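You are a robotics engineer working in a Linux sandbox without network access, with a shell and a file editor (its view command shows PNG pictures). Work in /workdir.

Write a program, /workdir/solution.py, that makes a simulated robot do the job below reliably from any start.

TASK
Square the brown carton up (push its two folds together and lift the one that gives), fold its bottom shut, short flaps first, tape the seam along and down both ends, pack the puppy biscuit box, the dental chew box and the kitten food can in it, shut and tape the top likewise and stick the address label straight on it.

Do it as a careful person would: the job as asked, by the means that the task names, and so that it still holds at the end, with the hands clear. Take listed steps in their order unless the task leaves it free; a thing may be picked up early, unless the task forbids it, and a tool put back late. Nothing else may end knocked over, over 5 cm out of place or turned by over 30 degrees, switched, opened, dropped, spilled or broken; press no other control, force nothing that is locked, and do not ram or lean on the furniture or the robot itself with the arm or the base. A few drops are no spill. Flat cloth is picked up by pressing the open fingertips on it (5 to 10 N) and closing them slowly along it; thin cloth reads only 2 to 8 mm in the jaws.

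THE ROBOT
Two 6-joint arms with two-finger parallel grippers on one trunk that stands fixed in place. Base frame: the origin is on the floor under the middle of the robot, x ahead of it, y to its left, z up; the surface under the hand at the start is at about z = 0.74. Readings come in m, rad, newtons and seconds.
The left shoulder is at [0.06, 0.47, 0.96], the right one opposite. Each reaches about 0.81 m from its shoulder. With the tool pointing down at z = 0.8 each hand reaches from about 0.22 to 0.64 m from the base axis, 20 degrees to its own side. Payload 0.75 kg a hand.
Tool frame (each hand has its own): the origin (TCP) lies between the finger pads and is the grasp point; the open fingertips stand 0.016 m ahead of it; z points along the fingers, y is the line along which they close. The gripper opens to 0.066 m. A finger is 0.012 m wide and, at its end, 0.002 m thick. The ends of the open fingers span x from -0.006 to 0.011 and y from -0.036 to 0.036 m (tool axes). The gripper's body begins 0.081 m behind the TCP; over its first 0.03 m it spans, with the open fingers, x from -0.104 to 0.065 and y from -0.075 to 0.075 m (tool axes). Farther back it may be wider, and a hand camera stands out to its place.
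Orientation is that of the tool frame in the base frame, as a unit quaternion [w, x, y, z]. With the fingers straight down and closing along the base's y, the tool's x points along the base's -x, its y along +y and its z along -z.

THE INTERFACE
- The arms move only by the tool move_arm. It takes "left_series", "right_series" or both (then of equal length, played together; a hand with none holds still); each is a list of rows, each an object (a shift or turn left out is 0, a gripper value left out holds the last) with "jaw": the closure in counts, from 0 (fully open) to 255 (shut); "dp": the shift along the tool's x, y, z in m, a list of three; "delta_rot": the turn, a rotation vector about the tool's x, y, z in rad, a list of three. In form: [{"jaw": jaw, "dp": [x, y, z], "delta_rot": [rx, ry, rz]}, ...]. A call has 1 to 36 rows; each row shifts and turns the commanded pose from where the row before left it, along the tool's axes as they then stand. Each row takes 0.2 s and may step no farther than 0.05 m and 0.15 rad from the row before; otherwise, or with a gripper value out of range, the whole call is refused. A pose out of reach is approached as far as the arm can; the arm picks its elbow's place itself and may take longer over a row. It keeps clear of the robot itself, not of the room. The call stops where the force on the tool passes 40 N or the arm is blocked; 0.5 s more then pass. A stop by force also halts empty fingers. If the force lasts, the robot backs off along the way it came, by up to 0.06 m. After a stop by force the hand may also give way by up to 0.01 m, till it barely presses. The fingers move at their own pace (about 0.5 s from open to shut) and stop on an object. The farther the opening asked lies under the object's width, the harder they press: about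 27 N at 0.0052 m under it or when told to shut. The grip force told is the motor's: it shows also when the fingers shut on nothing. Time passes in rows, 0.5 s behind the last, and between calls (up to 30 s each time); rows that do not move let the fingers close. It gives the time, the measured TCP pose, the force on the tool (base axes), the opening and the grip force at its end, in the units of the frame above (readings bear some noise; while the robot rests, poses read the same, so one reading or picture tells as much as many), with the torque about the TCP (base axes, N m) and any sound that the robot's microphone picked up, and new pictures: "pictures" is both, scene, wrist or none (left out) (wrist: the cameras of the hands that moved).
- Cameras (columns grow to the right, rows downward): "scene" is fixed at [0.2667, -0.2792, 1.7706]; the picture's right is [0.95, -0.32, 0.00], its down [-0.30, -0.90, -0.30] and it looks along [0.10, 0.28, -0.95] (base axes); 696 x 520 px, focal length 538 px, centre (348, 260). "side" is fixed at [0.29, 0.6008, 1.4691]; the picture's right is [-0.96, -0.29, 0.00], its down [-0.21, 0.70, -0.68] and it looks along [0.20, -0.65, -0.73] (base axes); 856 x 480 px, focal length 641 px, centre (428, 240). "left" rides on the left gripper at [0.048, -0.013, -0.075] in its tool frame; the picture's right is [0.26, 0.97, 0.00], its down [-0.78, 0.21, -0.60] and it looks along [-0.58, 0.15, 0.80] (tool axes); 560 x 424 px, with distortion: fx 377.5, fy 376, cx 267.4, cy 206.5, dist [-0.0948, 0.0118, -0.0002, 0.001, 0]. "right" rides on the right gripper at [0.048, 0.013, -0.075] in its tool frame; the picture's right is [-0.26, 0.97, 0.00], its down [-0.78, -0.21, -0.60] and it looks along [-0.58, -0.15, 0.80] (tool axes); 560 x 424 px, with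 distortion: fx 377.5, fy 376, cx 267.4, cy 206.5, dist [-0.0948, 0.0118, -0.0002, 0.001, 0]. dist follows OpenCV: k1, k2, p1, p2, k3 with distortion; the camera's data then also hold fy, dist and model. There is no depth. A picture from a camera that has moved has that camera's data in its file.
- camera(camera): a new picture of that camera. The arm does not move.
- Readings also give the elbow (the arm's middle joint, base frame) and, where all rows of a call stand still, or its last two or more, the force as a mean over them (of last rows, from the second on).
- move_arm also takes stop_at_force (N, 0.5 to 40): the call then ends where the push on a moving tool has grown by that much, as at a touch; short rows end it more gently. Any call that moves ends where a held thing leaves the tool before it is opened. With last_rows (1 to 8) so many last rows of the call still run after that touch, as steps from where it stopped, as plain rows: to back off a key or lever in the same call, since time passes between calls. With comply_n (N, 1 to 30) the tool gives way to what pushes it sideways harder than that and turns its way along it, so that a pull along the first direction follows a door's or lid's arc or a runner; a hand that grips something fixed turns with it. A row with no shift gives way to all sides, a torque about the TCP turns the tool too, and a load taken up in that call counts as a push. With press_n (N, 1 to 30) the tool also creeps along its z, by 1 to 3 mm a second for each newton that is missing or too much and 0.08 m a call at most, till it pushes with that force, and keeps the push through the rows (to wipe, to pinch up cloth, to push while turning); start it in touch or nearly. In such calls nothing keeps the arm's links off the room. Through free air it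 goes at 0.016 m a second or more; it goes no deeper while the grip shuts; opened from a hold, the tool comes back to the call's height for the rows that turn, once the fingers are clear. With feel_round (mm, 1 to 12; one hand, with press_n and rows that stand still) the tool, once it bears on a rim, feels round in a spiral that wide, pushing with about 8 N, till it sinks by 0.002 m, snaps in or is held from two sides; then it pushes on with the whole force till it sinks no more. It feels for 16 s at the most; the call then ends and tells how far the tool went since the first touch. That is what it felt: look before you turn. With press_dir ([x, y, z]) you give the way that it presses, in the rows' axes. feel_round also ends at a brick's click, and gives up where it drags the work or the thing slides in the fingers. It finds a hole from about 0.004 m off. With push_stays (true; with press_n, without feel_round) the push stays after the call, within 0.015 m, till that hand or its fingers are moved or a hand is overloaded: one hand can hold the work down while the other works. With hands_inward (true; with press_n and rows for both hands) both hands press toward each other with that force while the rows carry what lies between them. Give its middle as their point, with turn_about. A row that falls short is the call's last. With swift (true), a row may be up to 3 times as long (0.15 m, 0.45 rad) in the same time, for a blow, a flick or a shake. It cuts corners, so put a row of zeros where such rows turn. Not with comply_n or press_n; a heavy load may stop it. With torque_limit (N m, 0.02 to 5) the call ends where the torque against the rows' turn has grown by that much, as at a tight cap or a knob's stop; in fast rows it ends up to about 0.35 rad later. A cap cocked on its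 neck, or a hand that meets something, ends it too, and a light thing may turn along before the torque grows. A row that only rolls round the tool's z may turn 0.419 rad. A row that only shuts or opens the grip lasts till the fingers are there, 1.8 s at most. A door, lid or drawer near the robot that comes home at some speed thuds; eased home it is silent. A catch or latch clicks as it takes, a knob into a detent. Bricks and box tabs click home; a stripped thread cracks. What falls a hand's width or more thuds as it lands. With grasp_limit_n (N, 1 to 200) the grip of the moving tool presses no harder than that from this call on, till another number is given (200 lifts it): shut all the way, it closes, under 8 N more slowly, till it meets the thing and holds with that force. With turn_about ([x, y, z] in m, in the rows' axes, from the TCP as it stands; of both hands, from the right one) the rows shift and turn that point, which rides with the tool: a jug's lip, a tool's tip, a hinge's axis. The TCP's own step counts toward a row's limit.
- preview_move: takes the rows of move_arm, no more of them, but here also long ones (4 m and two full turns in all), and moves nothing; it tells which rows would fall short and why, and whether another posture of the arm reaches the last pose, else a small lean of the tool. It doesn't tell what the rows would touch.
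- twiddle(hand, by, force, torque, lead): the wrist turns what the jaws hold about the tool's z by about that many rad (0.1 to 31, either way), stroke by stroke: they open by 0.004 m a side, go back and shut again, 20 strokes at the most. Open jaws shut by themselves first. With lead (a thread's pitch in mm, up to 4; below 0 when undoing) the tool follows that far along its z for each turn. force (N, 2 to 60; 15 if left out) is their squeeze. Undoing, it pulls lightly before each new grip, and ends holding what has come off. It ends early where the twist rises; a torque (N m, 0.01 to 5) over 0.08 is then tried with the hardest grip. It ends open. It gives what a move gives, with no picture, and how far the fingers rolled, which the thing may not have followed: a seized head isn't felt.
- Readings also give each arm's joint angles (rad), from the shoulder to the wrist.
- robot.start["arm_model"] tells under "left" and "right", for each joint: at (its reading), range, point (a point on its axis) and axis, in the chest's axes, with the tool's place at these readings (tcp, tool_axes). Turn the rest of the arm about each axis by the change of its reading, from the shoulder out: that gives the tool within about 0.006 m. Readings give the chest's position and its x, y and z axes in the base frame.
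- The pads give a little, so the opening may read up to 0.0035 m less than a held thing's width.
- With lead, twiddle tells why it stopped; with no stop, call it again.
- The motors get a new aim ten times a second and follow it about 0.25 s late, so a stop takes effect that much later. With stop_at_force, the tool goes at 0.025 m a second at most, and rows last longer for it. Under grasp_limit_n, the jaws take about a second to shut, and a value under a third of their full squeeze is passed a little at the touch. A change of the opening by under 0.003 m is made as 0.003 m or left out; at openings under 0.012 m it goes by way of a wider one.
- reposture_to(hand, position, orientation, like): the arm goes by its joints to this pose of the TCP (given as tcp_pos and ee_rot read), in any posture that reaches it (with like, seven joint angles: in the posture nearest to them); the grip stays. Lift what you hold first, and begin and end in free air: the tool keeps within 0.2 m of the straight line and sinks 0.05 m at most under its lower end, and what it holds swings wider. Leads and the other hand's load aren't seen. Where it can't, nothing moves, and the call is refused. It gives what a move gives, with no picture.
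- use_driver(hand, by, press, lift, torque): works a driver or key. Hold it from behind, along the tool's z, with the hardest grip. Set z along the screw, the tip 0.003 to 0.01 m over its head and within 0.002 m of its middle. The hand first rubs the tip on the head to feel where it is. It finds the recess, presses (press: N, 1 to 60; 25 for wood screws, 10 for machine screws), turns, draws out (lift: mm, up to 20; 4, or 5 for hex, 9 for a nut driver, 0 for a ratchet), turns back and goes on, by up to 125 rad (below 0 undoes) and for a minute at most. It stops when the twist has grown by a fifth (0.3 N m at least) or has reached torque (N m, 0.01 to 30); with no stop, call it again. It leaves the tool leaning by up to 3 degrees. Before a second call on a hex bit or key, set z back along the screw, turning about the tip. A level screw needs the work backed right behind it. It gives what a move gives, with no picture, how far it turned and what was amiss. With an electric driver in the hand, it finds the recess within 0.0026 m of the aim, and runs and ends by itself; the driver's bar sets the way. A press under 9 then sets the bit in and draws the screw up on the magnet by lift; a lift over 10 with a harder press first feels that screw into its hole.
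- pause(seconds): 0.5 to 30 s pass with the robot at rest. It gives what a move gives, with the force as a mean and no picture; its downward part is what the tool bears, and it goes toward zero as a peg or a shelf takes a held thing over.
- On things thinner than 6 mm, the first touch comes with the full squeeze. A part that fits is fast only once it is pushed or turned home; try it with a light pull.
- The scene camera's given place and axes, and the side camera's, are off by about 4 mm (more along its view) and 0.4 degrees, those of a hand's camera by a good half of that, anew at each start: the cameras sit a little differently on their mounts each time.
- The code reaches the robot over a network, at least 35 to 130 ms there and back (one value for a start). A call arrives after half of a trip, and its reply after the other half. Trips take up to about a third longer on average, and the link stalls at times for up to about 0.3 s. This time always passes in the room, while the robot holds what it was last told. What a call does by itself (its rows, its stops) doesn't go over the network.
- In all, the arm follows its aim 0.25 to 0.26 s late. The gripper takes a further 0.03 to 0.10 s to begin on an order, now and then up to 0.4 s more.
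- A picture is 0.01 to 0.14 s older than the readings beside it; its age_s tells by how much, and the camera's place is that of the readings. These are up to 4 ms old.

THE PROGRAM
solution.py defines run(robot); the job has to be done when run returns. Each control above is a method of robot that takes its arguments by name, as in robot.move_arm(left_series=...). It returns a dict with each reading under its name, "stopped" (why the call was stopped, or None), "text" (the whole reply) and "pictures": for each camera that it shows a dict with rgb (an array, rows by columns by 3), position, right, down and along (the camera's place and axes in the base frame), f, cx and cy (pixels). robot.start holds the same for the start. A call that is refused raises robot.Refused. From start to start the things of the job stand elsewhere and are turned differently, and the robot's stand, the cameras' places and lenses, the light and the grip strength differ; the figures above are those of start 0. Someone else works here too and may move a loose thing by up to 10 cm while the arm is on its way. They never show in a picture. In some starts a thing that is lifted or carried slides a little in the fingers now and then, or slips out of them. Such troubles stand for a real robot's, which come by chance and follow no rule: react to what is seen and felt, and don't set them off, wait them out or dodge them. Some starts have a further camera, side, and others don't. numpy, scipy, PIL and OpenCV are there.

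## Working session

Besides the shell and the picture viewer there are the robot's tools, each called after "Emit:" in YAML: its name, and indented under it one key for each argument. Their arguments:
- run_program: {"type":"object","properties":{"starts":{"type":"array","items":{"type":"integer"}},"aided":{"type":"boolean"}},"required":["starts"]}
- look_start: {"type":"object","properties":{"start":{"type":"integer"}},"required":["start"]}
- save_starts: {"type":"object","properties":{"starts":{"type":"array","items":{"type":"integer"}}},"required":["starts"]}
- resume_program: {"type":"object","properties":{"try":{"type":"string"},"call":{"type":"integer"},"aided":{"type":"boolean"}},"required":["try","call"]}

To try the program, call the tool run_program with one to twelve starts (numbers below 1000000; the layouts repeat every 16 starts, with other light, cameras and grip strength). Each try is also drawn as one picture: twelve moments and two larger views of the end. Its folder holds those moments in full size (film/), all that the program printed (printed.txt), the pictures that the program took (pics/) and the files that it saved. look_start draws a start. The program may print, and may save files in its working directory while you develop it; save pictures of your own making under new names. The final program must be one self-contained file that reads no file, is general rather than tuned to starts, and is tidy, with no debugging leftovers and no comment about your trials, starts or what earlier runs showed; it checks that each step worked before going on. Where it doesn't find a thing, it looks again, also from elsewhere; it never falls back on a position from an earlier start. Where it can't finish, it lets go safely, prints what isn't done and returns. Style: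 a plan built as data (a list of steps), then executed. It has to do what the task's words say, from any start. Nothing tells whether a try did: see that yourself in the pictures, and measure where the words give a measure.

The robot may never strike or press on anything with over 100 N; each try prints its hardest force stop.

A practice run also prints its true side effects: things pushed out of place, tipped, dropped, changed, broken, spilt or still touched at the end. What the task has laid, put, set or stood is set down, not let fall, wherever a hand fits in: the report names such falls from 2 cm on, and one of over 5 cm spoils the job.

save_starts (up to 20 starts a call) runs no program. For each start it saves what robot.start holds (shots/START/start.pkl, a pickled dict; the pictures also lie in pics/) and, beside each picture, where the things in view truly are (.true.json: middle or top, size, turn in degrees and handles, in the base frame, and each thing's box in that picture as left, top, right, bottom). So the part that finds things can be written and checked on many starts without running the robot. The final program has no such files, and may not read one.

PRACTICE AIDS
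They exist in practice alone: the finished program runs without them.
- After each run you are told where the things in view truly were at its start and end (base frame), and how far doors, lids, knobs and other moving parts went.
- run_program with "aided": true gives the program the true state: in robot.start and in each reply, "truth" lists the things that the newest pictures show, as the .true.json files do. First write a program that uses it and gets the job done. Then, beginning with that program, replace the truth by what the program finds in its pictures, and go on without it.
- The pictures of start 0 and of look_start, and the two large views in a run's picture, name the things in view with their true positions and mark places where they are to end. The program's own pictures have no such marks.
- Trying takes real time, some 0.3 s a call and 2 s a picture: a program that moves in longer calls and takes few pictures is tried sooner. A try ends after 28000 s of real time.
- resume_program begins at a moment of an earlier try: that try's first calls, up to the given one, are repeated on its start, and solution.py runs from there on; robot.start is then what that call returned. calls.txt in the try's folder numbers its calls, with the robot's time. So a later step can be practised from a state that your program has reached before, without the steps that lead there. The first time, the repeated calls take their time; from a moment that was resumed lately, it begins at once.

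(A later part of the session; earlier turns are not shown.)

```bash
cd /workdir && wc -l src/*.py dev/*.py && cat src/a_base.py src/b_arm.py
```

```text
   164 src/a_base.py
   351 src/b_arm.py
   182 src/c_eyes.py
   292 src/d_things.py
   221 src/e_job.py
   410 src/f_scripts.py
   188 src/g_steps.py
    47 dev/dry.py
    20 dev/hooks.py
    16 dev/lay.py
    46 dev/off.py
    28 dev/s1.py
    15 dev/t1.py
  1980 total
"""Squares up a flat carton, shuts and tapes its bottom, packs it, shuts and tapes its top and labels it."""
import copy
import functools
import itertools
import math
from collections import namedtuple

import cv2
import numpy as np
from scipy.ndimage import gaussian_filter1d, maximum_filter1d
from scipy.spatial.transform import Rotation

# ---------------------------------------------------------------- geometry

X, Y, Z = np.eye(3)
TABLE = 0.74
rad, deg = np.radians, np.degrees


class Failure(Exception):
    """Something could not be done."""


def vec(*a):
    return np.array(a, float)


def unit(v):
    v = np.asarray(v, float)
    return v / np.linalg.norm(v, axis=-1, keepdims=True)


def rot(v):
    return cv2.Rodrigues(np.asarray(v, float))[0]


def rotvec(R):
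    return Rotation.from_matrix(R).as_rotvec()


def rx(a):
    c, s = math.cos(a), math.sin(a)
    return np.array([[1.0, 0, 0], [0, c, -s], [0, s, c]])


def ry(a):
    c, s = math.cos(a), math.sin(a)
    return np.array([[c, 0, s], [0, 1.0, 0], [-s, 0, c]])


def rz(a):
    c, s = math.cos(a), math.sin(a)
    return np.array([[c, -s, 0], [s, c, 0], [0, 0, 1.0]])


def pose(p=(0, 0, 0), R=None):
    T = np.eye(4)
    T[:3, 3] = p
    if R is not None:
        T[:3, :3] = R
    return T


def spot(x, y, yaw):
    """A frame on the table."""
    return pose([x, y, TABLE], rz(yaw))


def inv(T):
    return pose(-T[:3, :3].T @ T[:3, 3], T[:3, :3].T)


def apply(T, pts):
    return np.asarray(pts, float) @ T[:3, :3].T + T[:3, 3]


def shifted(T, by):
    return pose(T[:3, 3] + by, T[:3, :3])


def aim(z, y=None, x=None):
    """Axes with z as given and y (or x) as near as may be to the one given."""
    z = unit(z)
    x = unit(np.cross(y, z) if y is not None else np.asarray(x, float) - z * np.dot(x, z))
    return np.column_stack([x, np.cross(z, x), z])


def slant(away, toward, angle):
    """The direction that is turned by an angle in degrees from one axis toward another."""
    return away * math.cos(rad(angle)) + toward * math.sin(rad(angle))


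def between(A, B, s):
    return pose(A[:3, 3] + s * (B[:3, 3] - A[:3, 3]), A[:3, :3] @ rot(s * rotvec(A[:3, :3].T @ B[:3, :3])))


def gap(A, B):
    """The distance and the angle between two poses."""
    cosine = (np.sum(A[:3, :3] * B[:3, :3]) - 1) / 2
    return np.linalg.norm(B[:3, 3] - A[:3, 3]), math.acos(min(1, max(-1, cosine)))


def wrap(a, period=2 * math.pi):
    return (a + period / 2) % period - period / 2


Part = namedtuple("Part", "T half colour round")


def block(x, y, z, colour="any"):
    """A block between the given bounds."""
    low, high = np.array([x, y, z], float).T
    return Part(pose((low + high) / 2), np.abs(high - low) / 2, colour, False)


def drum(x, y, radius, z, colour="any"):
    """An upright cylinder."""
    return Part(pose([x, y, (z[0] + z[1]) / 2]), vec(radius, radius, (z[1] - z[0]) / 2), colour, True)


def placed(T, parts):
    return [part._replace(T=T @ part.T) for part in parts]


def skin(parts, step):
    """Points all over the parts' faces."""
    points = []
    for part in parts:
        grid = np.stack(np.meshgrid(*[np.linspace(-1, 1, math.ceil(2 * h / step) + 1) for h in part.half]), -1)
        grid = grid[np.abs(grid).max(-1) == 1]
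        if part.round:
            grid[:, :2] /= np.maximum(np.linalg.norm(grid[:, :2], axis=1, keepdims=True), 1)
        points.append(apply(part.T, grid * part.half))
    return np.vstack(points)


class Solid:
    """Parts stacked for quick reckoning."""

    def __init__(self, parts):
        self.T, self.half, self.colour, self.round = (np.array(column) for column in zip(*parts))

    def distances(self, pts):
        """How near the points come to each part; below 0 inside it."""
        local = np.abs((pts - self.T[:, None, :3, 3]) @ self.T[:, :3, :3])
        local[self.round, :, 0] = np.hypot(local[self.round, :, 0], local[self.round, :, 1])
        local[self.round, :, 1] = 0
        out = local - self.half[:, None]
        deepest = np.maximum(np.maximum(out[..., 0], out[..., 1]), out[..., 2]).min(1)
        np.maximum(out, 0, out=out)
        return np.sqrt(np.einsum("pnk,pnk->pn", out, out).min(1)) + np.minimum(deepest, 0)

    def entries(self, eye, rays):
        """How far each unit ray runs before it enters each part."""
        start = (eye - self.T[:, None, :3, 3]) @ self.T[:, :3, :3]
        way = rays @ self.T[:, :3, :3] + 1e-12
        half = np.maximum(self.half[:, None] - 0.0002, 0.0001)
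        first, second = (-half - start) / way, (half - start) / way
        near, far = np.minimum(first, second).max(-1), np.maximum(first, second).min(-1)
        for k in np.flatnonzero(self.round):
            a, b = (way[k, :, :2] ** 2).sum(-1), way[k, :, :2] @ start[k, 0, :2]
            root = np.sqrt(np.maximum(b * b - a * (start[k, 0, :2] @ start[k, 0, :2] - half[k, 0, 0] ** 2), 0))
            near[k], far[k] = np.maximum(near[k], (-b - root) / a), np.minimum(far[k], (root - b) / a)
        return np.where((near < far) & (far > 0), near, np.inf)


# ---------------------------------------------------------------- the arms

HANDS = ("left", "right")
SIDE = {"left": 1, "right": -1}
OTHER = {"left": "right", "right": "left"}
SHOULDER = {hand: vec(0.06, 0.47 * side, 0.96) for hand, side in SIDE.items()}
MIRROR = {"left": vec(-1, 1, 1, -1, 1, -1), "right": np.ones(6)}
UPPER, UPPER_BEND, FORE, HAND, TIP = 0.3059, 0.1974, 0.3, 0.1998, 0.016
LIMITS = np.array([[-3.05, 3.05], [-1.81, 1.22], [0.26, 3.1], [-3.05, 3.05], [0.08, 2.19], [-3.05, 3.05]])
OPEN, SHUT, FULL_GRIP = 0.066, 0.0, 200
STIFFNESS = vec(80, 225, 165, 65, 85, 28)
FRICTION = vec(4.2, 4.0, 4.0, 2.0, 1.8, 4.8) / 1000
FRICTION_PER_LOAD = vec(0, 0.48, 0.4, 0, 0, 0)
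SAG = np.array([[0, 11, 0, 0, 0, 0], [0, 24, 19, 0, 0, 0], [0, 19, 9, 35, 24, 0]]) / 1000
STAND = [block((-0.4, 0.175), (-0.62, 0.62), (0.7, 0.835))] + [drum(0.06, 0.47 * side, 0.075, (0.8, 1.0))
                                                                for side in SIDE.values()]
GRIPPER = {hand: [block((-0.035, 0.022), (-0.075, 0.075), (-0.098, -0.073)),
                  block((0.02, 0.063), (-0.013 * side - 0.014, -0.013 * side + 0.014), (-0.09, -0.068)),
                  block((-0.105, -0.04), (-0.027, 0.027), (-0.14, -0.097)),
                  block((-0.035, 0.032), (-0.032, 0.032), (-0.215, -0.098))] for hand, side in SIDE.items()}
GRIPPER_SKIN = {hand: skin(parts, 0.017) for hand, parts in GRIPPER.items()}
LINK = [block((-0.035, 0.035), (-0.035, 0.035), (0, FORE))]
LINK_SKIN = skin(LINK, 0.04)
FINGER_SKIN = np.array([(x * min(0.003 + 0.32 * back, 0.023), y * min(0.002 + 0.37 * back, 0.025), TIP - back)
                        for back in np.arange(0, 0.09, 0.008) for x in (-1, 1) for y in (0, 1)])


def tip(point, R):
    """The tool pose with axes R whose fingertips are at the point."""
    return pose(np.asarray(point, float) - TIP * R[:, 2], R)


def fingers(opening):
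    one = FINGER_SKIN + opening / 2 * Y
    return np.vstack([one, one * vec(1, -1, 1)])


def forward(hand, q):
    """Tool pose, elbow and wrist for six joint angles (counted as on the right arm)."""
    elbow = SHOULDER[hand] + UPPER * (rz(q[0]) @ ry(q[1] + UPPER_BEND))[:, 2]
    R = rz(q[0]) @ ry(q[1] + q[2])
    wrist = elbow + FORE * R[:, 2]
    R = R @ rz(q[3]) @ ry(q[4]) @ rz(q[5])
    return pose(wrist + HAND * R[:, 2], R), elbow, wrist


def solve(hand, T):
    """The joint angles for a tool pose, with the elbow up and the wrist bent forward, and how far they keep from
    their nearest limit: below 0 where the pose is out of reach."""
    w = T[:3, 3] - HAND * T[:3, 2] - SHOULDER[hand]
    far = math.hypot(*w)
    d = min(max(far, 0.05), UPPER + FORE - 0.0001)
    q0 = math.atan2(w[1], w[0])
    lean = math.atan2(math.hypot(w[0], w[1]), w[2]) - math.acos((UPPER ** 2 + d * d - FORE ** 2) / (2 * UPPER * d))
    q1 = lean - UPPER_BEND
    q2 = math.acos((d * d - UPPER ** 2 - FORE ** 2) / (2 * UPPER * FORE)) + UPPER_BEND
    M = (rz(q0) @ ry(q1 + q2)).T @ T[:3, :3]
    q = vec(q0, q1, q2, math.atan2(M[1, 2], M[0, 2]), math.acos(min(1, max(-1, M[2, 2]))),
            math.atan2(M[2, 1], -M[2, 0]))
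    return q, min((q - LIMITS[:, 0]).min(), (LIMITS[:, 1] - q).min()) - 10 * abs(far - d)


def posture(hand, T):
    q, slack = solve(hand, T)
    if slack <= 0:
        raise Failure(f"the {hand} arm cannot reach {T[:3, 3].round(3)}")
    return q


def links(hand, q):
    """The frames of the tool, the forearm and the upper arm."""
    T, elbow, wrist = forward(hand, q)
    level = rz(q[0])
    return T, pose(elbow, level @ ry(q[1] + q[2])), pose(SHOULDER[hand], level @ ry(q[1] + UPPER_BEND))


def arm_parts(hand, q, opening):
    T, fore, upper = links(hand, q)
    jaws = [block((-wide, wide), (-opening / 2 - wide, opening / 2 + wide), z)
            for wide, z in ((0.012, (-0.012, TIP)), (0.024, (-0.073, -0.012)))]
    return placed(T, GRIPPER[hand] + jaws) + placed(fore, LINK) + placed(upper, LINK)


def arm_skin(hand, q, opening):
    """Points on the fingers, and on the rest of the hand and the forearm."""
    T, fore, _ = links(hand, q)
    return apply(T, fingers(opening)), np.vstack([apply(T, GRIPPER_SKIN[hand]), apply(fore, LINK_SKIN)])


def levers(hand, q):
    """The tool pose, the points where weights act and a function that gives the joint torques of a force."""
    T, elbow, wrist = forward(hand, q)
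    level, fore = rz(q[0])[:, 1], rz(q[0]) @ ry(q[1] + q[2])
    axes = np.array([Z, level, level, fore[:, 2], (fore @ rz(q[3]))[:, 1], T[:3, 2]])
    pivots = np.array([SHOULDER[hand], SHOULDER[hand], elbow, wrist, wrist, wrist])
    return T, (elbow, wrist, T[:3, 3]), lambda point, force: (np.cross(axes, point - pivots)) @ force


class Load:
    """What a hand carries: a thing in whose frame the tool has the pose grip, and the point with which it touches."""

    def __init__(self, thing=None, grip=np.eye(4), share=1.0, touch=None):
        self.thing, self.grip = thing, grip
        self.parts = placed(inv(grip), thing.own) if thing else []
        self.skin = skin(self.parts, 0.02) if thing else np.zeros((0, 3))
        self.mass, self.centre = (share * thing.mass, apply(inv(grip), thing.centre)) if thing else (0.0, 0 * Z)
        self.touch = TIP * Z if touch is None else apply(inv(grip), touch)


class Arm:
    """One soft arm. It leads each wanted pose by the sag and the friction of its joints, and by the wanted push."""

    def __init__(self, hand, reading):
        self.hand, self.opening, self.load, self.anchored = hand, OPEN, Load(), False
        self.zero, self.flex, self.play, self.way = np.zeros((4, 6))
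        self.read(reading)
        self.sent = self.read_pose
        self.stay()

    def read(self, reading):
        h = self.hand
        w, x, y, z = reading[h + "_ee_rot"]
        self.read_pose = pose(reading[h + "_tcp_pos"], Rotation.from_quat([x, y, z, w]).as_matrix())
        self.joints = np.array(reading[h + "_joint angles"])[[0, 1, 3, 4, 5, 6]] * MIRROR[h]
        self.width = reading[h + "_width"]

    def weight_lag(self, q):
        T, points, torque = levers(self.hand, q)
        lag = sum(sag * torque(point, Z) for sag, point in zip(SAG, points))
        return lag + torque(apply(T, self.load.centre), 9.81 * self.load.mass * Z) / STIFFNESS

    def error(self, lag):
        """How far the joints truly stand from their readings."""
        return self.zero - self.flex * lag - self.play * np.tanh(lag / 0.0005)

    @property
    def true_joints(self):
        return self.joints + self.error(self.weight_lag(self.joints))

    @property
    def pose(self):
        return forward(self.hand, self.true_joints)[0]

    @property
    def miss(self):
        """How far the point that touches stands from its goal."""
        return apply(self.pose, self.load.touch) - apply(self.goal, self.load.touch)

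    def stay(self):
        """Want the pose that the arm has now."""
        self.q, self.goal, self.push, self.offset = self.true_joints, self.pose, np.zeros(3), np.zeros(3)

    def feel(self):
        """From now on allow for where the surface truly is along the push, and steer against the miss across it."""
        way = self.push / max(np.linalg.norm(self.push), 1e-9)
        steered = self.offset - 0.7 * self.miss
        self.offset = np.clip(steered + way * (way @ (self.miss - steered)), -0.015, 0.015)

    def skin(self, q):
        return np.vstack([*arm_skin(self.hand, q, self.opening), apply(forward(self.hand, q)[0], self.load.skin)])

    def parts(self, q):
        return arm_parts(self.hand, q, self.opening) + placed(forward(self.hand, q)[0], self.load.parts)

    def lead(self, q, way, push):
        """The pose to command so that the joints come to q and the hand pushes as wanted."""
        T, _, torque = levers(self.hand, q)
        lag = self.weight_lag(q)
        friction = way * (FRICTION + FRICTION_PER_LOAD * np.abs(lag))
        give = torque(apply(T, self.load.touch), push) / STIFFNESS
        return forward(self.hand, q - self.error(lag) + lag + friction + give)[0]

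    def follow(self, stations):
        """The commanded poses and openings along a list of (pose, push, opening), and the state that they end in."""
        commands, q, way = [], self.q, self.way
        for T, push, opening in stations:
            last, wanted = q, shifted(T, self.offset)
            if max(gap(forward(self.hand, q)[0], wanted)) > 1e-6:
                q = posture(self.hand, wanted)
            if np.abs(q - last).max() > 1.5:
                raise Failure(f"the {self.hand} wrist would have to swing round")
            way = np.clip(way + (q - last) / 0.002, -1, 1)
            commands.append((self.lead(q, way, push), opening))
        return commands, (T, q, way, push)


def route(arm, goal, obstacles, margin=0.03):
    """Joint angles at the corners of a way to the goal posture that keeps clear of the obstacles."""
    solid, random = Solid(obstacles), np.random.default_rng(0)
    ends = np.minimum(solid.distances(arm.skin(arm.q)), solid.distances(arm.skin(goal)))
    needed = np.minimum(margin, ends - 0.002 - 0.15 * np.abs(ends))

    def clear(a, b):
        steps = np.linspace(0, 1, int(np.abs(b - a).max() / 0.05) + 2)[1:]
        return all((solid.distances(arm.skin(a + s * (b - a))) >= needed).all() for s in random.permutation(steps))

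    if clear(arm.q, goal):
        return [arm.q, goal]
    trees = [[arm.q]], [[goal]]
    for attempt in range(1500):
        wish = arm.q + random.random(6) * (goal - arm.q) + random.normal(size=6) * (0.2 + attempt / 1000)
        wish = np.clip(wish, LIMITS[:, 0] + 0.1, LIMITS[:, 1] - 0.1)
        grown, other = trees[attempt % 2], trees[1 - attempt % 2]
        near = min(grown, key=lambda way: np.abs(way[-1] - wish).sum())
        new = near[-1] + (wish - near[-1]) * min(1, 0.7 / np.abs(wish - near[-1]).max())
        if not clear(near[-1], new):
            continue
        grown.append(near + [new])
        near = min(other, key=lambda way: np.abs(way[-1] - new).sum())
        if clear(new, near[-1]):
            corners = (grown[-1] + near[::-1])[::-1 if attempt % 2 else 1]
            way = corners[:1]
            while len(corners) > 1:
                reach = next(k for k in range(len(corners) - 1, 0, -1) if k == 1 or clear(corners[0], corners[k]))
                corners = corners[reach:]
                way.append(corners[0])
            return way
    raise Failure(f"the {arm.hand} arm finds no free way")


def paced(hand, corners, pace):
    """Joint angles, one set for each row, along the corners of a way."""
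    rows = []
    for a, b in zip(corners, corners[1:]):
        fine = np.linspace(a, b, int(np.abs(b - a).max() / 0.02) + 2)
        poses = [forward(hand, q)[0] for q in fine]
        gaps = np.array([gap(A, B) for A, B in zip(poses, poses[1:])]) / vec(0.042, 0.13)
        length = np.append(0, np.cumsum(np.maximum(gaps.max(1), np.abs(fine[1] - fine[0]).max() / 0.2))) / pace
        marks = np.linspace(0, length[-1], math.ceil(length[-1] + 1e-9) + 1)[1:]
        rows += [a + s * (b - a) for s in np.interp(marks, length, np.linspace(0, 1, len(fine)))] + [b]
    return rows[:-1]


def path_from(start, poses):
    """The poses of a way; they are given as one pose, as a list of poses or as a shift."""
    if not isinstance(poses, np.ndarray):
        return [start, *poses]
    return [start, poses if poses.ndim == 2 else shifted(start, poses)]


def lay_out(stations, left=(), right=(), push=None, jaws=None, speed=0.025, turn=0.1, dwell=0):
    """Add a leg to the hands' stations, one for each row.

    The hands go together through their poses, at a speed and a turn per row, and then rest for some rows.
    push gives a hand the force (N) that it is to exert from now on, jaws its opening (m).
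    """
    paths = {hand: path_from(stations[hand][-1][0], poses) for hand, poses in zip(HANDS, (left, right))}
    count = max(2, *map(len, paths.values())) + dwell
    paths = {hand: path + path[-1:] * (count - len(path)) for hand, path in paths.items()}
    pushes = {hand: (way[-1][1], np.asarray((push or {}).get(hand, way[-1][1]), float))
              for hand, way in stations.items()}
    openings = {hand: (jaws or {}).get(hand, way[-1][2]) for hand, way in stations.items()}
    for k in range(count - 1):
        rows = max(max(d / speed, a / turn) for d, a in [gap(path[k], path[k + 1]) for path in paths.values()])
        if k == 0:
            rows = max(rows, *(np.linalg.norm(b - a) / 3 for a, b in pushes.values()))
        rows = max(1, math.ceil(rows - 1e-4))
        for s, (hand, (a, b)) in itertools.product(np.arange(1, rows + 1) / rows, pushes.items()):
            stations[hand].append((between(paths[hand][k], paths[hand][k + 1], s), b if k else a + s * (b - a),
                                   openings[hand]))


class Robot:
    """Both arms. Each call has rows for both, since an idle hand would let its push go."""

    def __init__(self, link):
        self.link, self.heard, self.grip_limit = link, "", FULL_GRIP
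        self.arm = {hand: Arm(hand, link.start) for hand in HANDS}
        self.left, self.right = self.arm["left"], self.arm["right"]

    def call(self, control, **arguments):
        try:
            reading = getattr(self.link, control)(**arguments)
        except self.link.Refused as refusal:
            raise Failure(f"the robot refused a move ({refusal})") from refusal
        for arm in self.arm.values():
            arm.read(reading)
        self.heard += reading["text"]
        return reading

    def move(self, *legs, may_stop=False):
        """Carry out legs (see lay_out) in one sweep. Returns whether they ran to their end."""
        stations = {hand: [(arm.goal, arm.push, arm.opening)] for hand, arm in self.arm.items()}
        for leg in legs:
            lay_out(stations, **leg)
        commands, ends = zip(*(self.arm[hand].follow(stations[hand][1:]) for hand in HANDS))
        stopped = self.play(commands)
        for (hand, arm), end in zip(self.arm.items(), ends):
            if not stopped:
                arm.goal, arm.q, arm.way, arm.push = end
                continue
            arm.sent, arm.anchored = arm.read_pose, False
            if any(hand in leg or hand in leg.get("push", ()) for leg in legs):
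                arm.stay()
        if stopped and not may_stop:
            raise Failure(f"a move was stopped ({stopped})")
        return not stopped

    def play(self, commands):
        """Send both hands' commanded poses and openings as rows. Returns why they were stopped, or None."""
        rows = [[(arm.sent, arm.opening) for arm in self.arm.values()]]
        for row in zip(*commands):
            pairs = [(A, B, opening) for (A, _), (B, opening) in zip(rows[-1], row)]
            pieces = math.ceil(max(max(d / 0.049, a / 0.148, 1) for d, a in [gap(A, B) for A, B, _ in pairs]))
            rows += [[(between(A, B, (k + 1) / pieces), opening) for A, B, opening in pairs] for k in range(pieces)]
        for first in range(0, len(rows) - 1, 36):
            series = {}
            for arm, own in zip(self.arm.values(), zip(*rows[first:first + 37])):
                steps = [(inv(A) @ B, opening) for (A, _), (B, opening) in zip(own, own[1:])]
                series[arm.hand + "_series"] = [
                    {"jaw": round(255 * (1 - opening / OPEN)), "dp": D[:3, 3].round(7).tolist(),
                     "delta_rot": rotvec(D[:3, :3]).round(7).tolist()} for D, opening in steps]
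                arm.sent, arm.opening = own[-1]
            reading = self.call("move_arm", grasp_limit_n=self.grip_limit, **series)
            if reading["stopped"] or "approached as far" in reading["text"]:
                return reading["stopped"] or "out of reach"
        return None

    def anchor(self, hand):
        """In free air: go to the goal by the joints, after which the commanded pose is known exactly."""
        arm = self.arm[hand]
        arm.push, arm.anchored = np.zeros(3), True
        arm.sent = arm.lead(arm.q, arm.way, arm.push)
        x, y, z, w = Rotation.from_matrix(arm.sent[:3, :3]).as_quat().tolist()
        self.call("reposture_to", hand=hand, position=arm.sent[:3, 3].tolist(), orientation=[w, x, y, z],
                  like=np.insert(arm.q * MIRROR[hand], 2, 0.0).tolist())

    def travel(self, obstacles, goals, jaws=None):
        """Take hands through free air to their goals, round the obstacles and each other."""
        ends, rows = {hand: posture(hand, T) for hand, T in goals.items()}, {}
        order = sorted(ends, key=lambda hand: -self.apart({hand: ends[hand]}))
        for hand in order:
            arm, other = self.arm[hand], self.arm[OTHER[hand]]
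            arm.offset, arm.opening = np.zeros(3), (jaws or {}).get(hand, arm.opening)
            beside = other.parts(ends[other.hand] if other.hand in rows else other.q)
            rows[hand] = paced(hand, route(arm, ends[hand], obstacles + beside), 0.5 if arm.load.parts else 1)
        together = all(self.apart({hand: way[min(k, len(way) - 1)] for hand, way in rows.items()}) > 0.04
                       for k in range(max(map(len, rows.values()))))
        for hands in [order] if together else [[hand] for hand in order]:
            self.move(dict({hand: [forward(hand, q)[0] for q in rows[hand]] for hand in hands}, speed=1, turn=1))
        for hand in order:
            arm = self.arm[hand]
            if (not arm.anchored or np.linalg.norm(arm.miss) > 0.015) and not self.arm[OTHER[hand]].push.any():
                self.anchor(hand)

    def apart(self, joints):
        """The room between the arms, with some of them at other joint angles."""
        left, right = (joints.get(hand, self.arm[hand].q) for hand in HANDS)
        return Solid(self.right.parts(right)).distances(self.left.skin(left)).min()
```

```bash
cd /workdir && cat src/c_eyes.py src/d_things.py
```

```text
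# ---------------------------------------------------------------- the cameras

# Bounds of log(red / green), log(green / blue) and log(brightness), each against the picture's greys.
COLOURS = {"card": ((0.10, 0.60), (0.17, 1.20), (-1.8, 9)), "orange": ((0.28, 1.20), (0.33, 9), (-1.5, 9)),
           "red": ((0.62, 9), (-0.3, 0.45), (-2, 9)), "green": ((-9, -0.22), (-9, 9), (-2, 9)),
           "purple": ((-0.1, 9), (-9, -0.18), (-2, 9)), "white": ((-0.13, 0.13), (-0.15, 0.17), (0.2, 9)),
           "grey": ((-0.10, 0.10), (-0.12, 0.14), (-0.6, 0.3)), "dark": ((-0.2, 0.12), (-0.3, 0.15), (-9, -0.3)),
           "any": ((-9, 9), (-9, 9), (-9, 9))}


class View:
    """A picture with its camera: T is the camera's pose (right, down, along) in the base frame."""

    def __init__(self, camera, data):
        self.camera, self.rgb = camera, np.ascontiguousarray(data["rgb"], np.uint8)
        u, _, vt = np.linalg.svd(np.column_stack([data["right"], data["down"], data["along"]]))
        self.T = self.read_pose = pose(data["position"], u @ vt)
        self.f, self.c = vec(data["f"], data.get("fy", data["f"])), vec(data["cx"], data["cy"])
        self.dist = np.asarray(data.get("dist", np.zeros(5)), float)
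        self.clear = np.ones(self.rgb.shape[:2], np.uint8)
        self.joints, self.lag, self.maps = None, None, {}

    def project(self, pts):
        q = (pts - self.T[:3, 3]) @ self.T[:3, :3]
        n = q[..., :2] / np.maximum(q[..., 2:], 1e-3)
        r2 = np.minimum(n[..., :1] ** 2 + n[..., 1:] ** 2, 2.0)
        return n * (1 + self.dist[0] * r2 + self.dist[1] * r2 * r2) * self.f + self.c

    def rays(self, px):
        """Unit rays through pixels, in the camera's axes."""
        n = bent = (px - self.c) / self.f
        for _ in range(6):
            r2 = (n * n).sum(-1, keepdims=True)
            n = bent / (1 + self.dist[0] * r2 + self.dist[1] * r2 * r2)
        return unit(np.concatenate([n, np.ones_like(n[..., :1])], -1))

    def hide(self, pts, rim):
        """Mark where a convex piece of the robot blocks the picture, with a rim of some pixels."""
        pts = pts[(pts - self.T[:3, 3]) @ self.T[:3, 2] > 0.01]
        if len(pts) > 2:
            hull = cv2.convexHull(self.project(pts).astype(np.int32))
            cv2.fillConvexPoly(self.clear, hull, 0)
            cv2.polylines(self.clear, [hull], True, 0, 2 * rim)

    def shows(self, colour, px):
        """How well a table of pixels shows a colour, or one of several joined by +, from 0 to 1."""
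        if colour not in self.maps:
            r, g, b = np.log(cv2.blur(self.rgb, (3, 3)) + np.float32(8)).transpose(2, 0, 1)
            tones = np.stack([r - g, g - b, np.maximum(r, g)])
            some = tones[:, ::4, ::4][:, (self.clear[::4, ::4] > 0) & (g[::4, ::4] > math.log(70))]
            some = some[:, (np.abs(some[0]) < 0.12) & (np.abs(some[1] - 0.04) < 0.15)]
            tones -= (np.median(some, axis=1) if some.shape[1] > 200 else vec(0, 0.04, 5))[:, None, None]
            inside = [np.minimum.reduce([np.minimum(tone - low, high - tone) for tone, (low, high) in
                                         zip(tones, COLOURS[name])]) for name in colour.split("+")]
            self.maps[colour] = (255 * np.clip(0.5 + np.max(inside, axis=0) / 0.08, 0, 1)).astype(np.uint8)
        return sample(self.maps[colour], px) / np.float32(255)


def sample(image, px):
    """An image's values at a table of pixels; 0 outside it."""
    return cv2.remap(image, np.ascontiguousarray(px, np.float32), None, cv2.INTER_LINEAR)


class Eyes:
    """The cameras, and how they and the arms' joints truly stand against their readings."""

    def __init__(self, robot):
        self.robot = robot
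        start = {camera: View(camera, data) for camera, data in robot.link.start["pictures"].items()}
        self.fixed = [camera for camera in start if camera not in HANDS]
        self.mount = {hand: inv(robot.arm[hand].read_pose) @ start[hand].T for hand in HANDS}
        self.trim = {camera: np.eye(4) for camera in start}

    def shoot(self, camera):
        view = View(camera, self.robot.link.camera(camera=camera)["pictures"][camera])
        if camera in HANDS:
            arm = self.robot.arm[camera]
            view.joints, view.lag = arm.joints, arm.weight_lag(arm.joints)
        view.T = self.place(view)
        for hand, arm in self.robot.arm.items():
            if hand != camera:
                for part in arm_parts(hand, arm.true_joints, arm.width):
                    view.hide(skin([part], 0.05), 5)
            elif arm.width > OPEN - 0.003:
                for finger in np.split(fingers(arm.width), 2):
                    view.hide(apply(arm.pose, np.vstack([finger, finger + 0.004 * X])), 12)
            else:
                view.clear[round(view.project(apply(arm.pose, TIP * Z))[1]) - 12:] = 0
        return view

    def place(self, view):
        """Where the camera truly was for a picture."""
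        T = view.read_pose @ self.trim[view.camera]
        if view.camera not in HANDS:
            return T
        error = self.robot.arm[view.camera].error(view.lag)
        return forward(view.camera, view.joints + error)[0] @ inv(forward(view.camera, view.joints)[0]) @ T

    def poses(self, hand, eye, target):
        """Tool poses, one for each roll, that show the target in the part of the picture above the fingers."""
        ahead = aim(target - eye, x=vec(0.01, -1, 0.02))
        return [pose(eye, ahead @ rz(roll) @ rx(rad(-11))) @ inv(self.mount[hand])
                for roll in rad(np.arange(0, 360, 15))]

    def calibrate(self, views):
        """Adjust the cameras' mounts and the joints so that the pictures agree. Returns the points that they show."""
        track, seen_in, rays = tracks(views)
        spread = np.concatenate([np.repeat([0.002, 0.004] if camera in HANDS else [0.005, 0.007], 3)
                                 for camera in self.trim] + [np.repeat([0.04, 0.6, 0.006], 6)] * 2)

        def misses(p, weight):
            for camera, twist in zip(self.trim, p.reshape(-1, 6)):
                self.trim[camera] = pose(twist[:3], rot(twist[3:]))
            for arm, values in zip(self.robot.arm.values(), p[-36:].reshape(2, 3, 6)):
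                arm.zero, arm.flex, arm.play = values
            T = np.array([self.place(view) for view in views])[seen_in]
            way, eye = np.einsum("nij,nj->ni", T[:, :3, :3], rays), T[:, :3, 3]
            across = (np.eye(3) - way[:, :, None] * way[:, None, :]) * weight[:, None, None]
            firsts = np.flatnonzero(np.diff(track, prepend=-1))
            points = np.linalg.solve(np.add.reduceat(across, firsts) + 1e-9 * np.eye(3),
                                     np.add.reduceat(across @ eye[..., None], firsts))[..., 0]
            local = np.einsum("nji,nj->ni", T[:, :3, :3], points[track] - eye)
            return 400 * np.cross(unit(local), rays)[:, :2], points, np.linalg.norm(local, axis=1)

        p, weight = np.zeros(len(spread)), np.ones(len(track))
        for scale in (30, 20, 12, 8, 5, 3, 2, 1.5, 1, 1):
            miss, _, depth = misses(p, weight)
            trust = 1 / (1 + (miss ** 2).sum(1) / scale ** 2)
            weight = (trust / np.maximum(depth, 0.1)) ** 2
            r = np.array([np.append(misses(q, weight)[0] * trust[:, None] * 2 / scale, q / spread)
                          for q in np.vstack([p, p + 1e-5 * np.eye(len(p))])])
            J = (r[1:] - r[0]) / 1e-5
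            p = p - np.linalg.solve(J @ J.T, J @ r[0])
        miss, points, _ = misses(p, weight)
        agreed = np.linalg.norm(miss, axis=1) < 1.5
        if agreed.sum() < 400:
            raise Failure("the pictures do not agree well enough to calibrate the arms")
        for view in views:
            view.T = self.place(view)
        for arm in self.robot.arm.values():
            arm.stay()
        return points[np.bincount(track, agreed) >= 3]


def tracks(views):
    """Features that several views show: for each sighting the feature's number, the view's number and the ray."""
    sift, features = cv2.SIFT_create(1200, contrastThreshold=0.02), []
    for view in views:
        marks, looks = sift.detectAndCompute(cv2.cvtColor(view.rgb, cv2.COLOR_RGB2GRAY), view.clear)
        if len(marks) < 10:
            raise Failure("a camera shows nothing")
        features.append((view.rays(np.array([mark.pt for mark in marks])), np.sqrt(looks / looks.sum(1)[:, None])))
    parent = {}

    def root(sighting):
        while parent.setdefault(sighting, sighting) != sighting:
            sighting = parent[sighting]
        return sighting

    for (i, (rays_i, looks_i)), (j, (rays_j, looks_j)) in itertools.combinations(enumerate(features), 2):
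        like = looks_i @ looks_j.T
        own, best = np.arange(len(like)), like.argmax(1)
        first, mutual = like[own, best], like.argmax(0)[best] == own
        like[own, best] = 0
        own = own[mutual & (1 - first < 0.64 * (1 - like.max(1)))]
        if len(own) < 12:
            continue
        flat = [rays[:, :2] / rays[:, 2:] for rays in (rays_i[own], rays_j[best[own]])]
        fitting = cv2.findEssentialMat(*flat, np.eye(3), cv2.RANSAC, 0.999, 1 / 400)[1]
        if fitting is not None and fitting.sum() >= 12:
            for k in own[fitting.ravel() > 0]:
                parent[root((i, k))] = root((j, best[k]))
    groups = {}
    for sighting in list(parent):
        groups.setdefault(root(sighting), []).append(sighting)
    groups = [group for group in groups.values() if len({i for i, _ in group}) == len(group)]
    if len(groups) < 100:
        raise Failure("the pictures have too little in common to calibrate the arms")
    sightings = [(n, i, features[i][0][k]) for n, group in enumerate(groups) for i, k in group]
    return (np.array(column) for column in zip(*sightings))


# ---------------------------------------------------------------- the things and how they are found

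LONG, WIDE, HIGH, FLAP, BOARD = 0.24, 0.17, 0.101, 0.086, 0.004
SHORT_HINGE, LONG_HINGE = 0.047, 0.051
TAPE_WIDTH, TAPE_TAIL = 0.048, 0.055
ROLLER, ROLLER_RADIUS = vec(0.238, -0.031, 0.029), 0.0125
LABEL_LENGTH, LABEL_WIDTH, FEEDER_HEIGHT = 0.114, 0.076, 0.075
CHANCE = 0.2


class Thing:
    """A rigid thing that stands at the state x, y, yaw. It looks the same after each period of yaw."""

    def __init__(self, name, parts, period, sure=0.45, mass=0.1, centre=(0, 0, 0.02)):
        self.name, self.own, self.period, self.sure, self.mass, self.centre = name, parts, period, sure, mass, centre
        self.state, self.lift, self.spread = None, 0.0, vec(0.008, 0.008, 0.1 if period else 0)

    def shape(self, state):
        return placed(shifted(spot(*state[:3]), self.lift * Z), self.own)

    def variants(self, state):
        """Other states worth a try, too far off to be reached by small changes."""
        return []

    @property
    def parts(self):
        return [] if self.state is None else self.shape(self.state)

    @property
    def frame(self):
        return spot(*self.state[:3])

    def move_to(self, T):
        self.state[:3] = T[0, 3], T[1, 3], math.atan2(T[1, 0], T[0, 0])


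class Good(Thing):
    """A box or a can that is to be packed at the slot (x, y) of the carton."""

    def __init__(self, name, size, colour, slot):
        (x, y, z), self.size, self.slot = vec(*size) / 2, vec(*size), slot
        if x == y:
            super().__init__(name, [drum(0, 0, x, (0, 1.3 * z), colour), drum(0, 0, x, (1.3 * z, 2 * z))], 0, 0.5)
        else:
            super().__init__(name, [block((-x, x), (-y, y), (0, 2 * z), colour)], math.pi)


class Carton(Thing):
    """The state is x, y, yaw, the angle between its walls and the angles of the upper flaps.

    Walls and flaps are counted round from the +x end, so the even ones are the short ones.
    """

    def __init__(self):
        super().__init__("brown carton", None, 2 * math.pi)
        self.stance, self.loose, self.taped = "lying", (), False
        self.spread = vec(0.008, 0.008, 0.06, 0, 0, 0, 0, 0)

    @property
    def middle(self):
        """The height of the middle of the walls while it stands."""
        return LONG_HINGE + (FLAP if self.stance == "on flaps" else BOARD / 2)

    @property
    def top(self):
        """The height of its shut top."""
        return self.middle + LONG_HINGE + BOARD / 2

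    def body(self, state):
        if self.stance != "lying":
            return shifted(spot(*state[:3]), self.middle * Z)
        return spot(*state[:3]) @ pose(R=rx(math.pi / 2)) @ pose(WIDE / 2 * rz(state[3])[:, 0] + BOARD * Y)

    def shape(self, state):
        a, b = LONG / 2 * X, WIDE / 2 * rz(state[3])[:, 0]
        lower, parts = math.pi / 2 if self.stance == "on bottom" else 0, []
        for k, (centre, along) in enumerate(((a, b), (b, -a), (-a, -b), (-b, a))):
            half = np.linalg.norm(along)
            wall = pose(centre, rz(math.atan2(along[1], along[0]))) @ pose(-BOARD / 2 * Y)
            parts.append(Part(wall, vec(half, BOARD / 2, HIGH / 2), "card", False))
            for up, angle in ((1, state[4 + k]), (-1, lower)):
                hinge = wall @ pose(up * (LONG_HINGE if k % 2 else SHORT_HINGE) * Z, rx(-up * angle))
                parts.append(Part(hinge @ pose(up * FLAP / 2 * Z), vec(half - 0.003, BOARD / 2, FLAP / 2), "card", False))
        return placed(self.body(state), parts)

    def expect(self, flaps=None, skew=None, loose=()):
        """Tell the angles (degrees) that it should have now, and for some of them the others that they may have."""
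        if flaps is not None:
            self.state[4:] = rad(flaps)
        if skew is not None:
            self.state[3] = rad(skew)
        self.loose, self.spread[3:] = loose, 0
        for k, _ in loose:
            self.spread[k] = 0.06 if k == 3 else 0.12

    def at(self, x, y, yaw):
        """The same carton at another place."""
        other = copy.deepcopy(self)
        other.state[:3] = x, y, yaw
        return other

    def variants(self, state):
        return [[np.where(np.arange(8) == k, rad(angle), state) for angle in angles] for k, angles in self.loose
                if angles]


def gun():
    return Thing("tape gun", placed(pose(0.029 * Z), [
        block((-0.055, 0.072), (-0.011, 0.011), (-0.014, 0.014), "red"),
        drum(0.132, 0.030, 0.054, (-0.024, 0.024), "orange"), drum(0.132, 0.030, 0.037, (-0.024, 0.026), "red"),
        drum(ROLLER[0], ROLLER[1], ROLLER_RADIUS, (-0.025, 0.025), "dark")]),
        2 * math.pi, mass=0.45, centre=(0.12, 0.02, 0.029))


def label():
    x, y = LABEL_LENGTH / 2, LABEL_WIDTH / 2
    return Thing("address label", [block((-x, x), (-y, y), (FEEDER_HEIGHT, FEEDER_HEIGHT + 0.0005), "white"),
                                   block((-0.033, 0.085), (-0.06, 0.06), (0, FEEDER_HEIGHT), "dark")], 2 * math.pi, 0.3)


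def outline(solid, eye):
    """Points along the parts' edges: the part's number, and the point and the edge's direction in its frame."""
    step, found = np.clip(solid.half.max() / 12, 0.004, 0.009), []
    for k, half in enumerate(solid.half):
        edges = []
        if solid.round[k]:
            angles = np.linspace(0, 2 * math.pi, math.ceil(2 * math.pi * half[0] / step), endpoint=False)
            ring = np.column_stack([np.cos(angles), np.sin(angles), 0 * angles])
            edges += [((ring + up * Z) * half, np.cross(Z, ring)) for up in (-1, 1)]
            x, y, _ = apply(inv(solid.T[k]), eye)
            flank = math.acos(min(1, half[0] / math.hypot(x, y)))
            lines = [(2, rz(math.atan2(y, x) + side * flank)[:, 0]) for side in (-1, 1)]
        else:
            lines = [(axis, np.roll(vec(0, u, v), axis)) for axis in range(3) for u in (-1, 1) for v in (-1, 1)]
        for axis, corner in lines:
            count, way = int(2 * half[axis] / step), np.eye(3)[axis]
            marks = (2 * np.arange(count)[:, None] + 1) / max(count, 1) - 1
            edges.append(((corner + marks * way) * half, np.tile(way, (count, 1))))
        points, ways = (np.vstack(column) for column in zip(*edges))
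        found.append((np.full(len(points), k), points, ways))
    return (np.concatenate(column) for column in zip(*found))


def evidence(view, solids, others, reach):
    """For each edge point of solids[0] in sight: how much the picture looks like that edge at each pixel across it,
    and by how many pixels the edge moves across in the further solids."""
    solid, eye = solids[0], view.T[:3, 3]
    part, local, way = outline(solid, eye)
    points = np.einsum("nij,nj->ni", solid.T[part, :3, :3], local) + solid.T[part, :3, 3]
    px, far = view.project(points), np.linalg.norm(points - eye, axis=1)
    along = view.project(points + 0.001 * np.einsum("nij,nj->ni", solid.T[part, :3, :3], way)) - px
    keep = (sample(view.clear, px[None])[0] > 0) & ((points - eye) @ view.T[:3, 2] > 0.02)
    keep &= np.linalg.norm(along, axis=1) * far > 0.0003 * view.f[0]
    for blocker in [solid] + others:
        keep[keep] = blocker.entries(eye, unit(points[keep] - eye)).min(0) > far[keep] - 0.0006
    if keep.sum() < 4:
        return None
    part, local, px, along = part[keep], local[keep], px[keep], unit(along[keep])
    across = along @ np.array([[0, 1], [-1, 0]])
    moves = [((view.project(np.einsum("nij,nj->ni", s.T[part, :3, :3], local) + s.T[part, :3, 3]) - px) * across).sum(1)
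             for s in solids]
    line = px[:, None] + np.arange(-reach - 3, reach + 4)[:, None] * across[:, None]
    tone = np.log(sum(sample(view.rgb, line + shift * along[:, None]).astype(np.float32) for shift in (-1.5, 0, 1.5)) + 60)
    step = np.linalg.norm(tone[:, 4:-2] - tone[:, 2:-4], axis=2) + 1e-6
    peak = maximum_filter1d(step, 5)
    value = step ** 2 / (peak ** 2 + 0.1 ** 2)
    shown = {colour: view.shows(colour, line) for colour in set(solid.colour)}
    for side, window in ((-1, slice(0, -6)), (1, slice(6, None))):
        entries = solid.entries(eye, view.rays(px + 3 * side * across) @ view.T[:3, :3].T)
        beside = np.where(np.isfinite(entries.min(0)), solid.colour[entries.argmin(0)], "")
        for colour, shows in shown.items():
            inside, outside = beside == colour, (beside == "") & (solid.colour[part] == colour) & (colour != "any")
            value[inside] *= 0.2 + 0.8 * shows[inside, window]
            value[outside] *= 1 - 0.6 * shows[outside, window]
    clear = sample(view.clear, line) > 0
    value[~(clear[:, :-6] & clear[:, 6:])] = CHANCE
    return value, np.array(moves).T[:, 1:]


def agreement(shape, state, views, others):
    """By how much the pictures show a shape's edges better than chance, summed, and how well on average."""
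    found = [evidence(view, [Solid(shape(state))], others, 2) for view in views]
    values = np.concatenate([value.max(1) for value, _ in filter(None, found)] + [np.zeros(10)])
    return (values - 1.5 * CHANCE).sum(), values.mean()


def fit(shape, start, spread, views, others, levels=((1, 2.5), (0.4, 1.3), (0.15, 0.8))):
    """The state near the start at which the shape's edges lie best on those of the pictures."""
    state, free, random = start.copy(), np.flatnonzero(spread), np.random.default_rng(0)
    for width, blur in levels:
        solids = [Solid(shape(state + 0.02 * change)) for change in np.vstack([0 * spread, np.diag(spread)[free]])]
        reach = round(4 + 36 * width)
        found = list(filter(None, (evidence(view, solids, others, reach) for view in views)))
        if not found:
            break
        value, moves = (np.vstack(column) for column in zip(*found))
        value = gaussian_filter1d(value, blur, mode="nearest") * math.sqrt(blur) - CHANCE
        rows = np.tile(np.arange(len(value), dtype=np.float32), (120, 1))
        moves, best, gone = (moves / 0.02).astype(np.float32), np.zeros(len(free)), (state - start)[free] / spread[free]
        for size in width * np.geomspace(1.5, 0.08, 6 + 2 * len(free)):
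            tries = best + size * random.normal(size=(120, len(free))) * (random.random((120, len(free))) < 0.5)
            tries[0] = best
            score = cv2.remap(value, tries.astype(np.float32) @ moves.T + reach, rows, cv2.INTER_LINEAR).sum(1)
            best = tries[np.argmax(score - 0.5 * ((tries + gone) ** 2).sum(1))]
        state[free] += best * spread[free]
    return state


def coloured_points(parts, count):
    """Points within the coloured parts, by colour."""
    parts = [part for part in parts if part.colour not in ("any", "dark")]
    random, areas = np.random.default_rng(0), np.array([np.sort(part.half)[1:].prod() for part in parts])
    points = {}
    for k in random.choice(len(parts), count, p=areas / areas.sum()):
        local = random.uniform(-1, 1, 3) * parts[k].half * (0.7 if parts[k].round else 0.95)
        points.setdefault(str(parts[k].colour), []).append(apply(parts[k].T, local))
    return {colour: np.array(some) for colour, some in points.items()}


def showing(views, colour, points):
    """For each row of a table of points, the share of them that the pictures show in a colour."""
    shown, seen = np.zeros((2, len(points)))
    for view in views:
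        px = view.project(points)
        clear = sample(view.clear, px) * ((points - view.T[:3, 3]) @ view.T[:3, 2] > 0.02)
        shown, seen = shown + (view.shows(colour, px) * clear).sum(1), seen + clear.sum(1)
    return shown / (seen + 0.25 * points.shape[1])


def likely_states(thing, state, views, reach, turn):
    """A few states within a reach and a turn of a state, at which the pictures show the thing's colours."""
    own = coloured_points(placed(inv(spot(*state[:3])), thing.shape(state)), 60)
    places = np.array(list(itertools.product(*(np.arange(c - r, c + r, 0.012) for c, r in zip(state, reach)), [TABLE])))
    span = min(2 * turn, thing.period)
    yaws = state[2] + span * np.linspace(-0.5, 0.5, math.ceil(span / 0.3) + 1)

    def colours(where, yaw, some=None):
        return sum(len(points) * showing(views, colour.replace("+white", ""),
                                         where[:, None] + points[:some] @ rz(yaw).T) for colour, points in own.items())

    rough = np.max([colours(places, yaw, 12) for yaw in yaws[::2]], axis=0)
    places = places[np.argsort(-rough)[:150]]
    scores, states = np.array([colours(places, yaw) for yaw in yaws]), []
    for _ in range(6):
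        k, n = np.unravel_index(scores.argmax(), scores.shape)
        states.append(np.concatenate([places[n, :2], [yaws[k]], state[3:]]))
        scores[max(k - 1, 0):k + 2, np.linalg.norm(places - places[n], axis=1) < 0.028] = -1
    return states


def best_views(views, parts, count=5):
    """The pictures that show the most of some parts."""
    points = skin(parts, 0.03)

    def shown(view):
        depth = (points - view.T[:3, 3]) @ view.T[:3, 2]
        return (sample(view.clear, view.project(points)[None])[0] * (depth > 0.02) / np.maximum(depth, 0.3)).sum()

    return sorted(views, key=shown, reverse=True)[:count]


def refine(thing, state, views, others):
    """The thing's best state near a state, how strongly the pictures speak for it and how well it fits."""
    views = best_views(views, thing.shape(state))
    if thing.variants(state):
        state = fit(thing.shape, state, thing.spread, views, others, ((1, 2.5), (0.3, 1.0)))
        for k in range(len(thing.variants(state))):
            state = max([state] + thing.variants(state)[k], key=lambda s: agreement(thing.shape, s, views, others))
    state = fit(thing.shape, state, thing.spread, views, others)
    return (state, *agreement(thing.shape, state, views, others))


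def locate(thing, views, others, near=None, reach=(0.12, 0.12), turn=0.6):
    """Find a thing where it is believed to be, or else round there or round near. Returns whether it was found."""
    others = [Solid(others)] if others else []
    found = [] if near is not None else [refine(thing, thing.state, views, others)]
    if not found or found[0][2] < thing.sure + 0.12:
        states = likely_states(thing, thing.state if near is None else near, views, reach, turn)
        found += [refine(thing, state, views, others) for state in states]
    state, _, quality = max(found, key=lambda result: result[1])
    if quality >= thing.sure:
        thing.state = state
    return quality >= thing.sure


def table_edge(views):
    """How far ahead the table's grey top begins, behind its wooden rim."""
    xs = np.arange(0.17, 0.34, 0.003)
    lines = np.array([[(x, y, TABLE) for y in np.linspace(-0.45, 0.3, 60)] for x in xs])
    return xs[np.argmax(showing(views, "grey", lines + 0.006 * X) * showing(views, "card", lines - 0.005 * X))]
```

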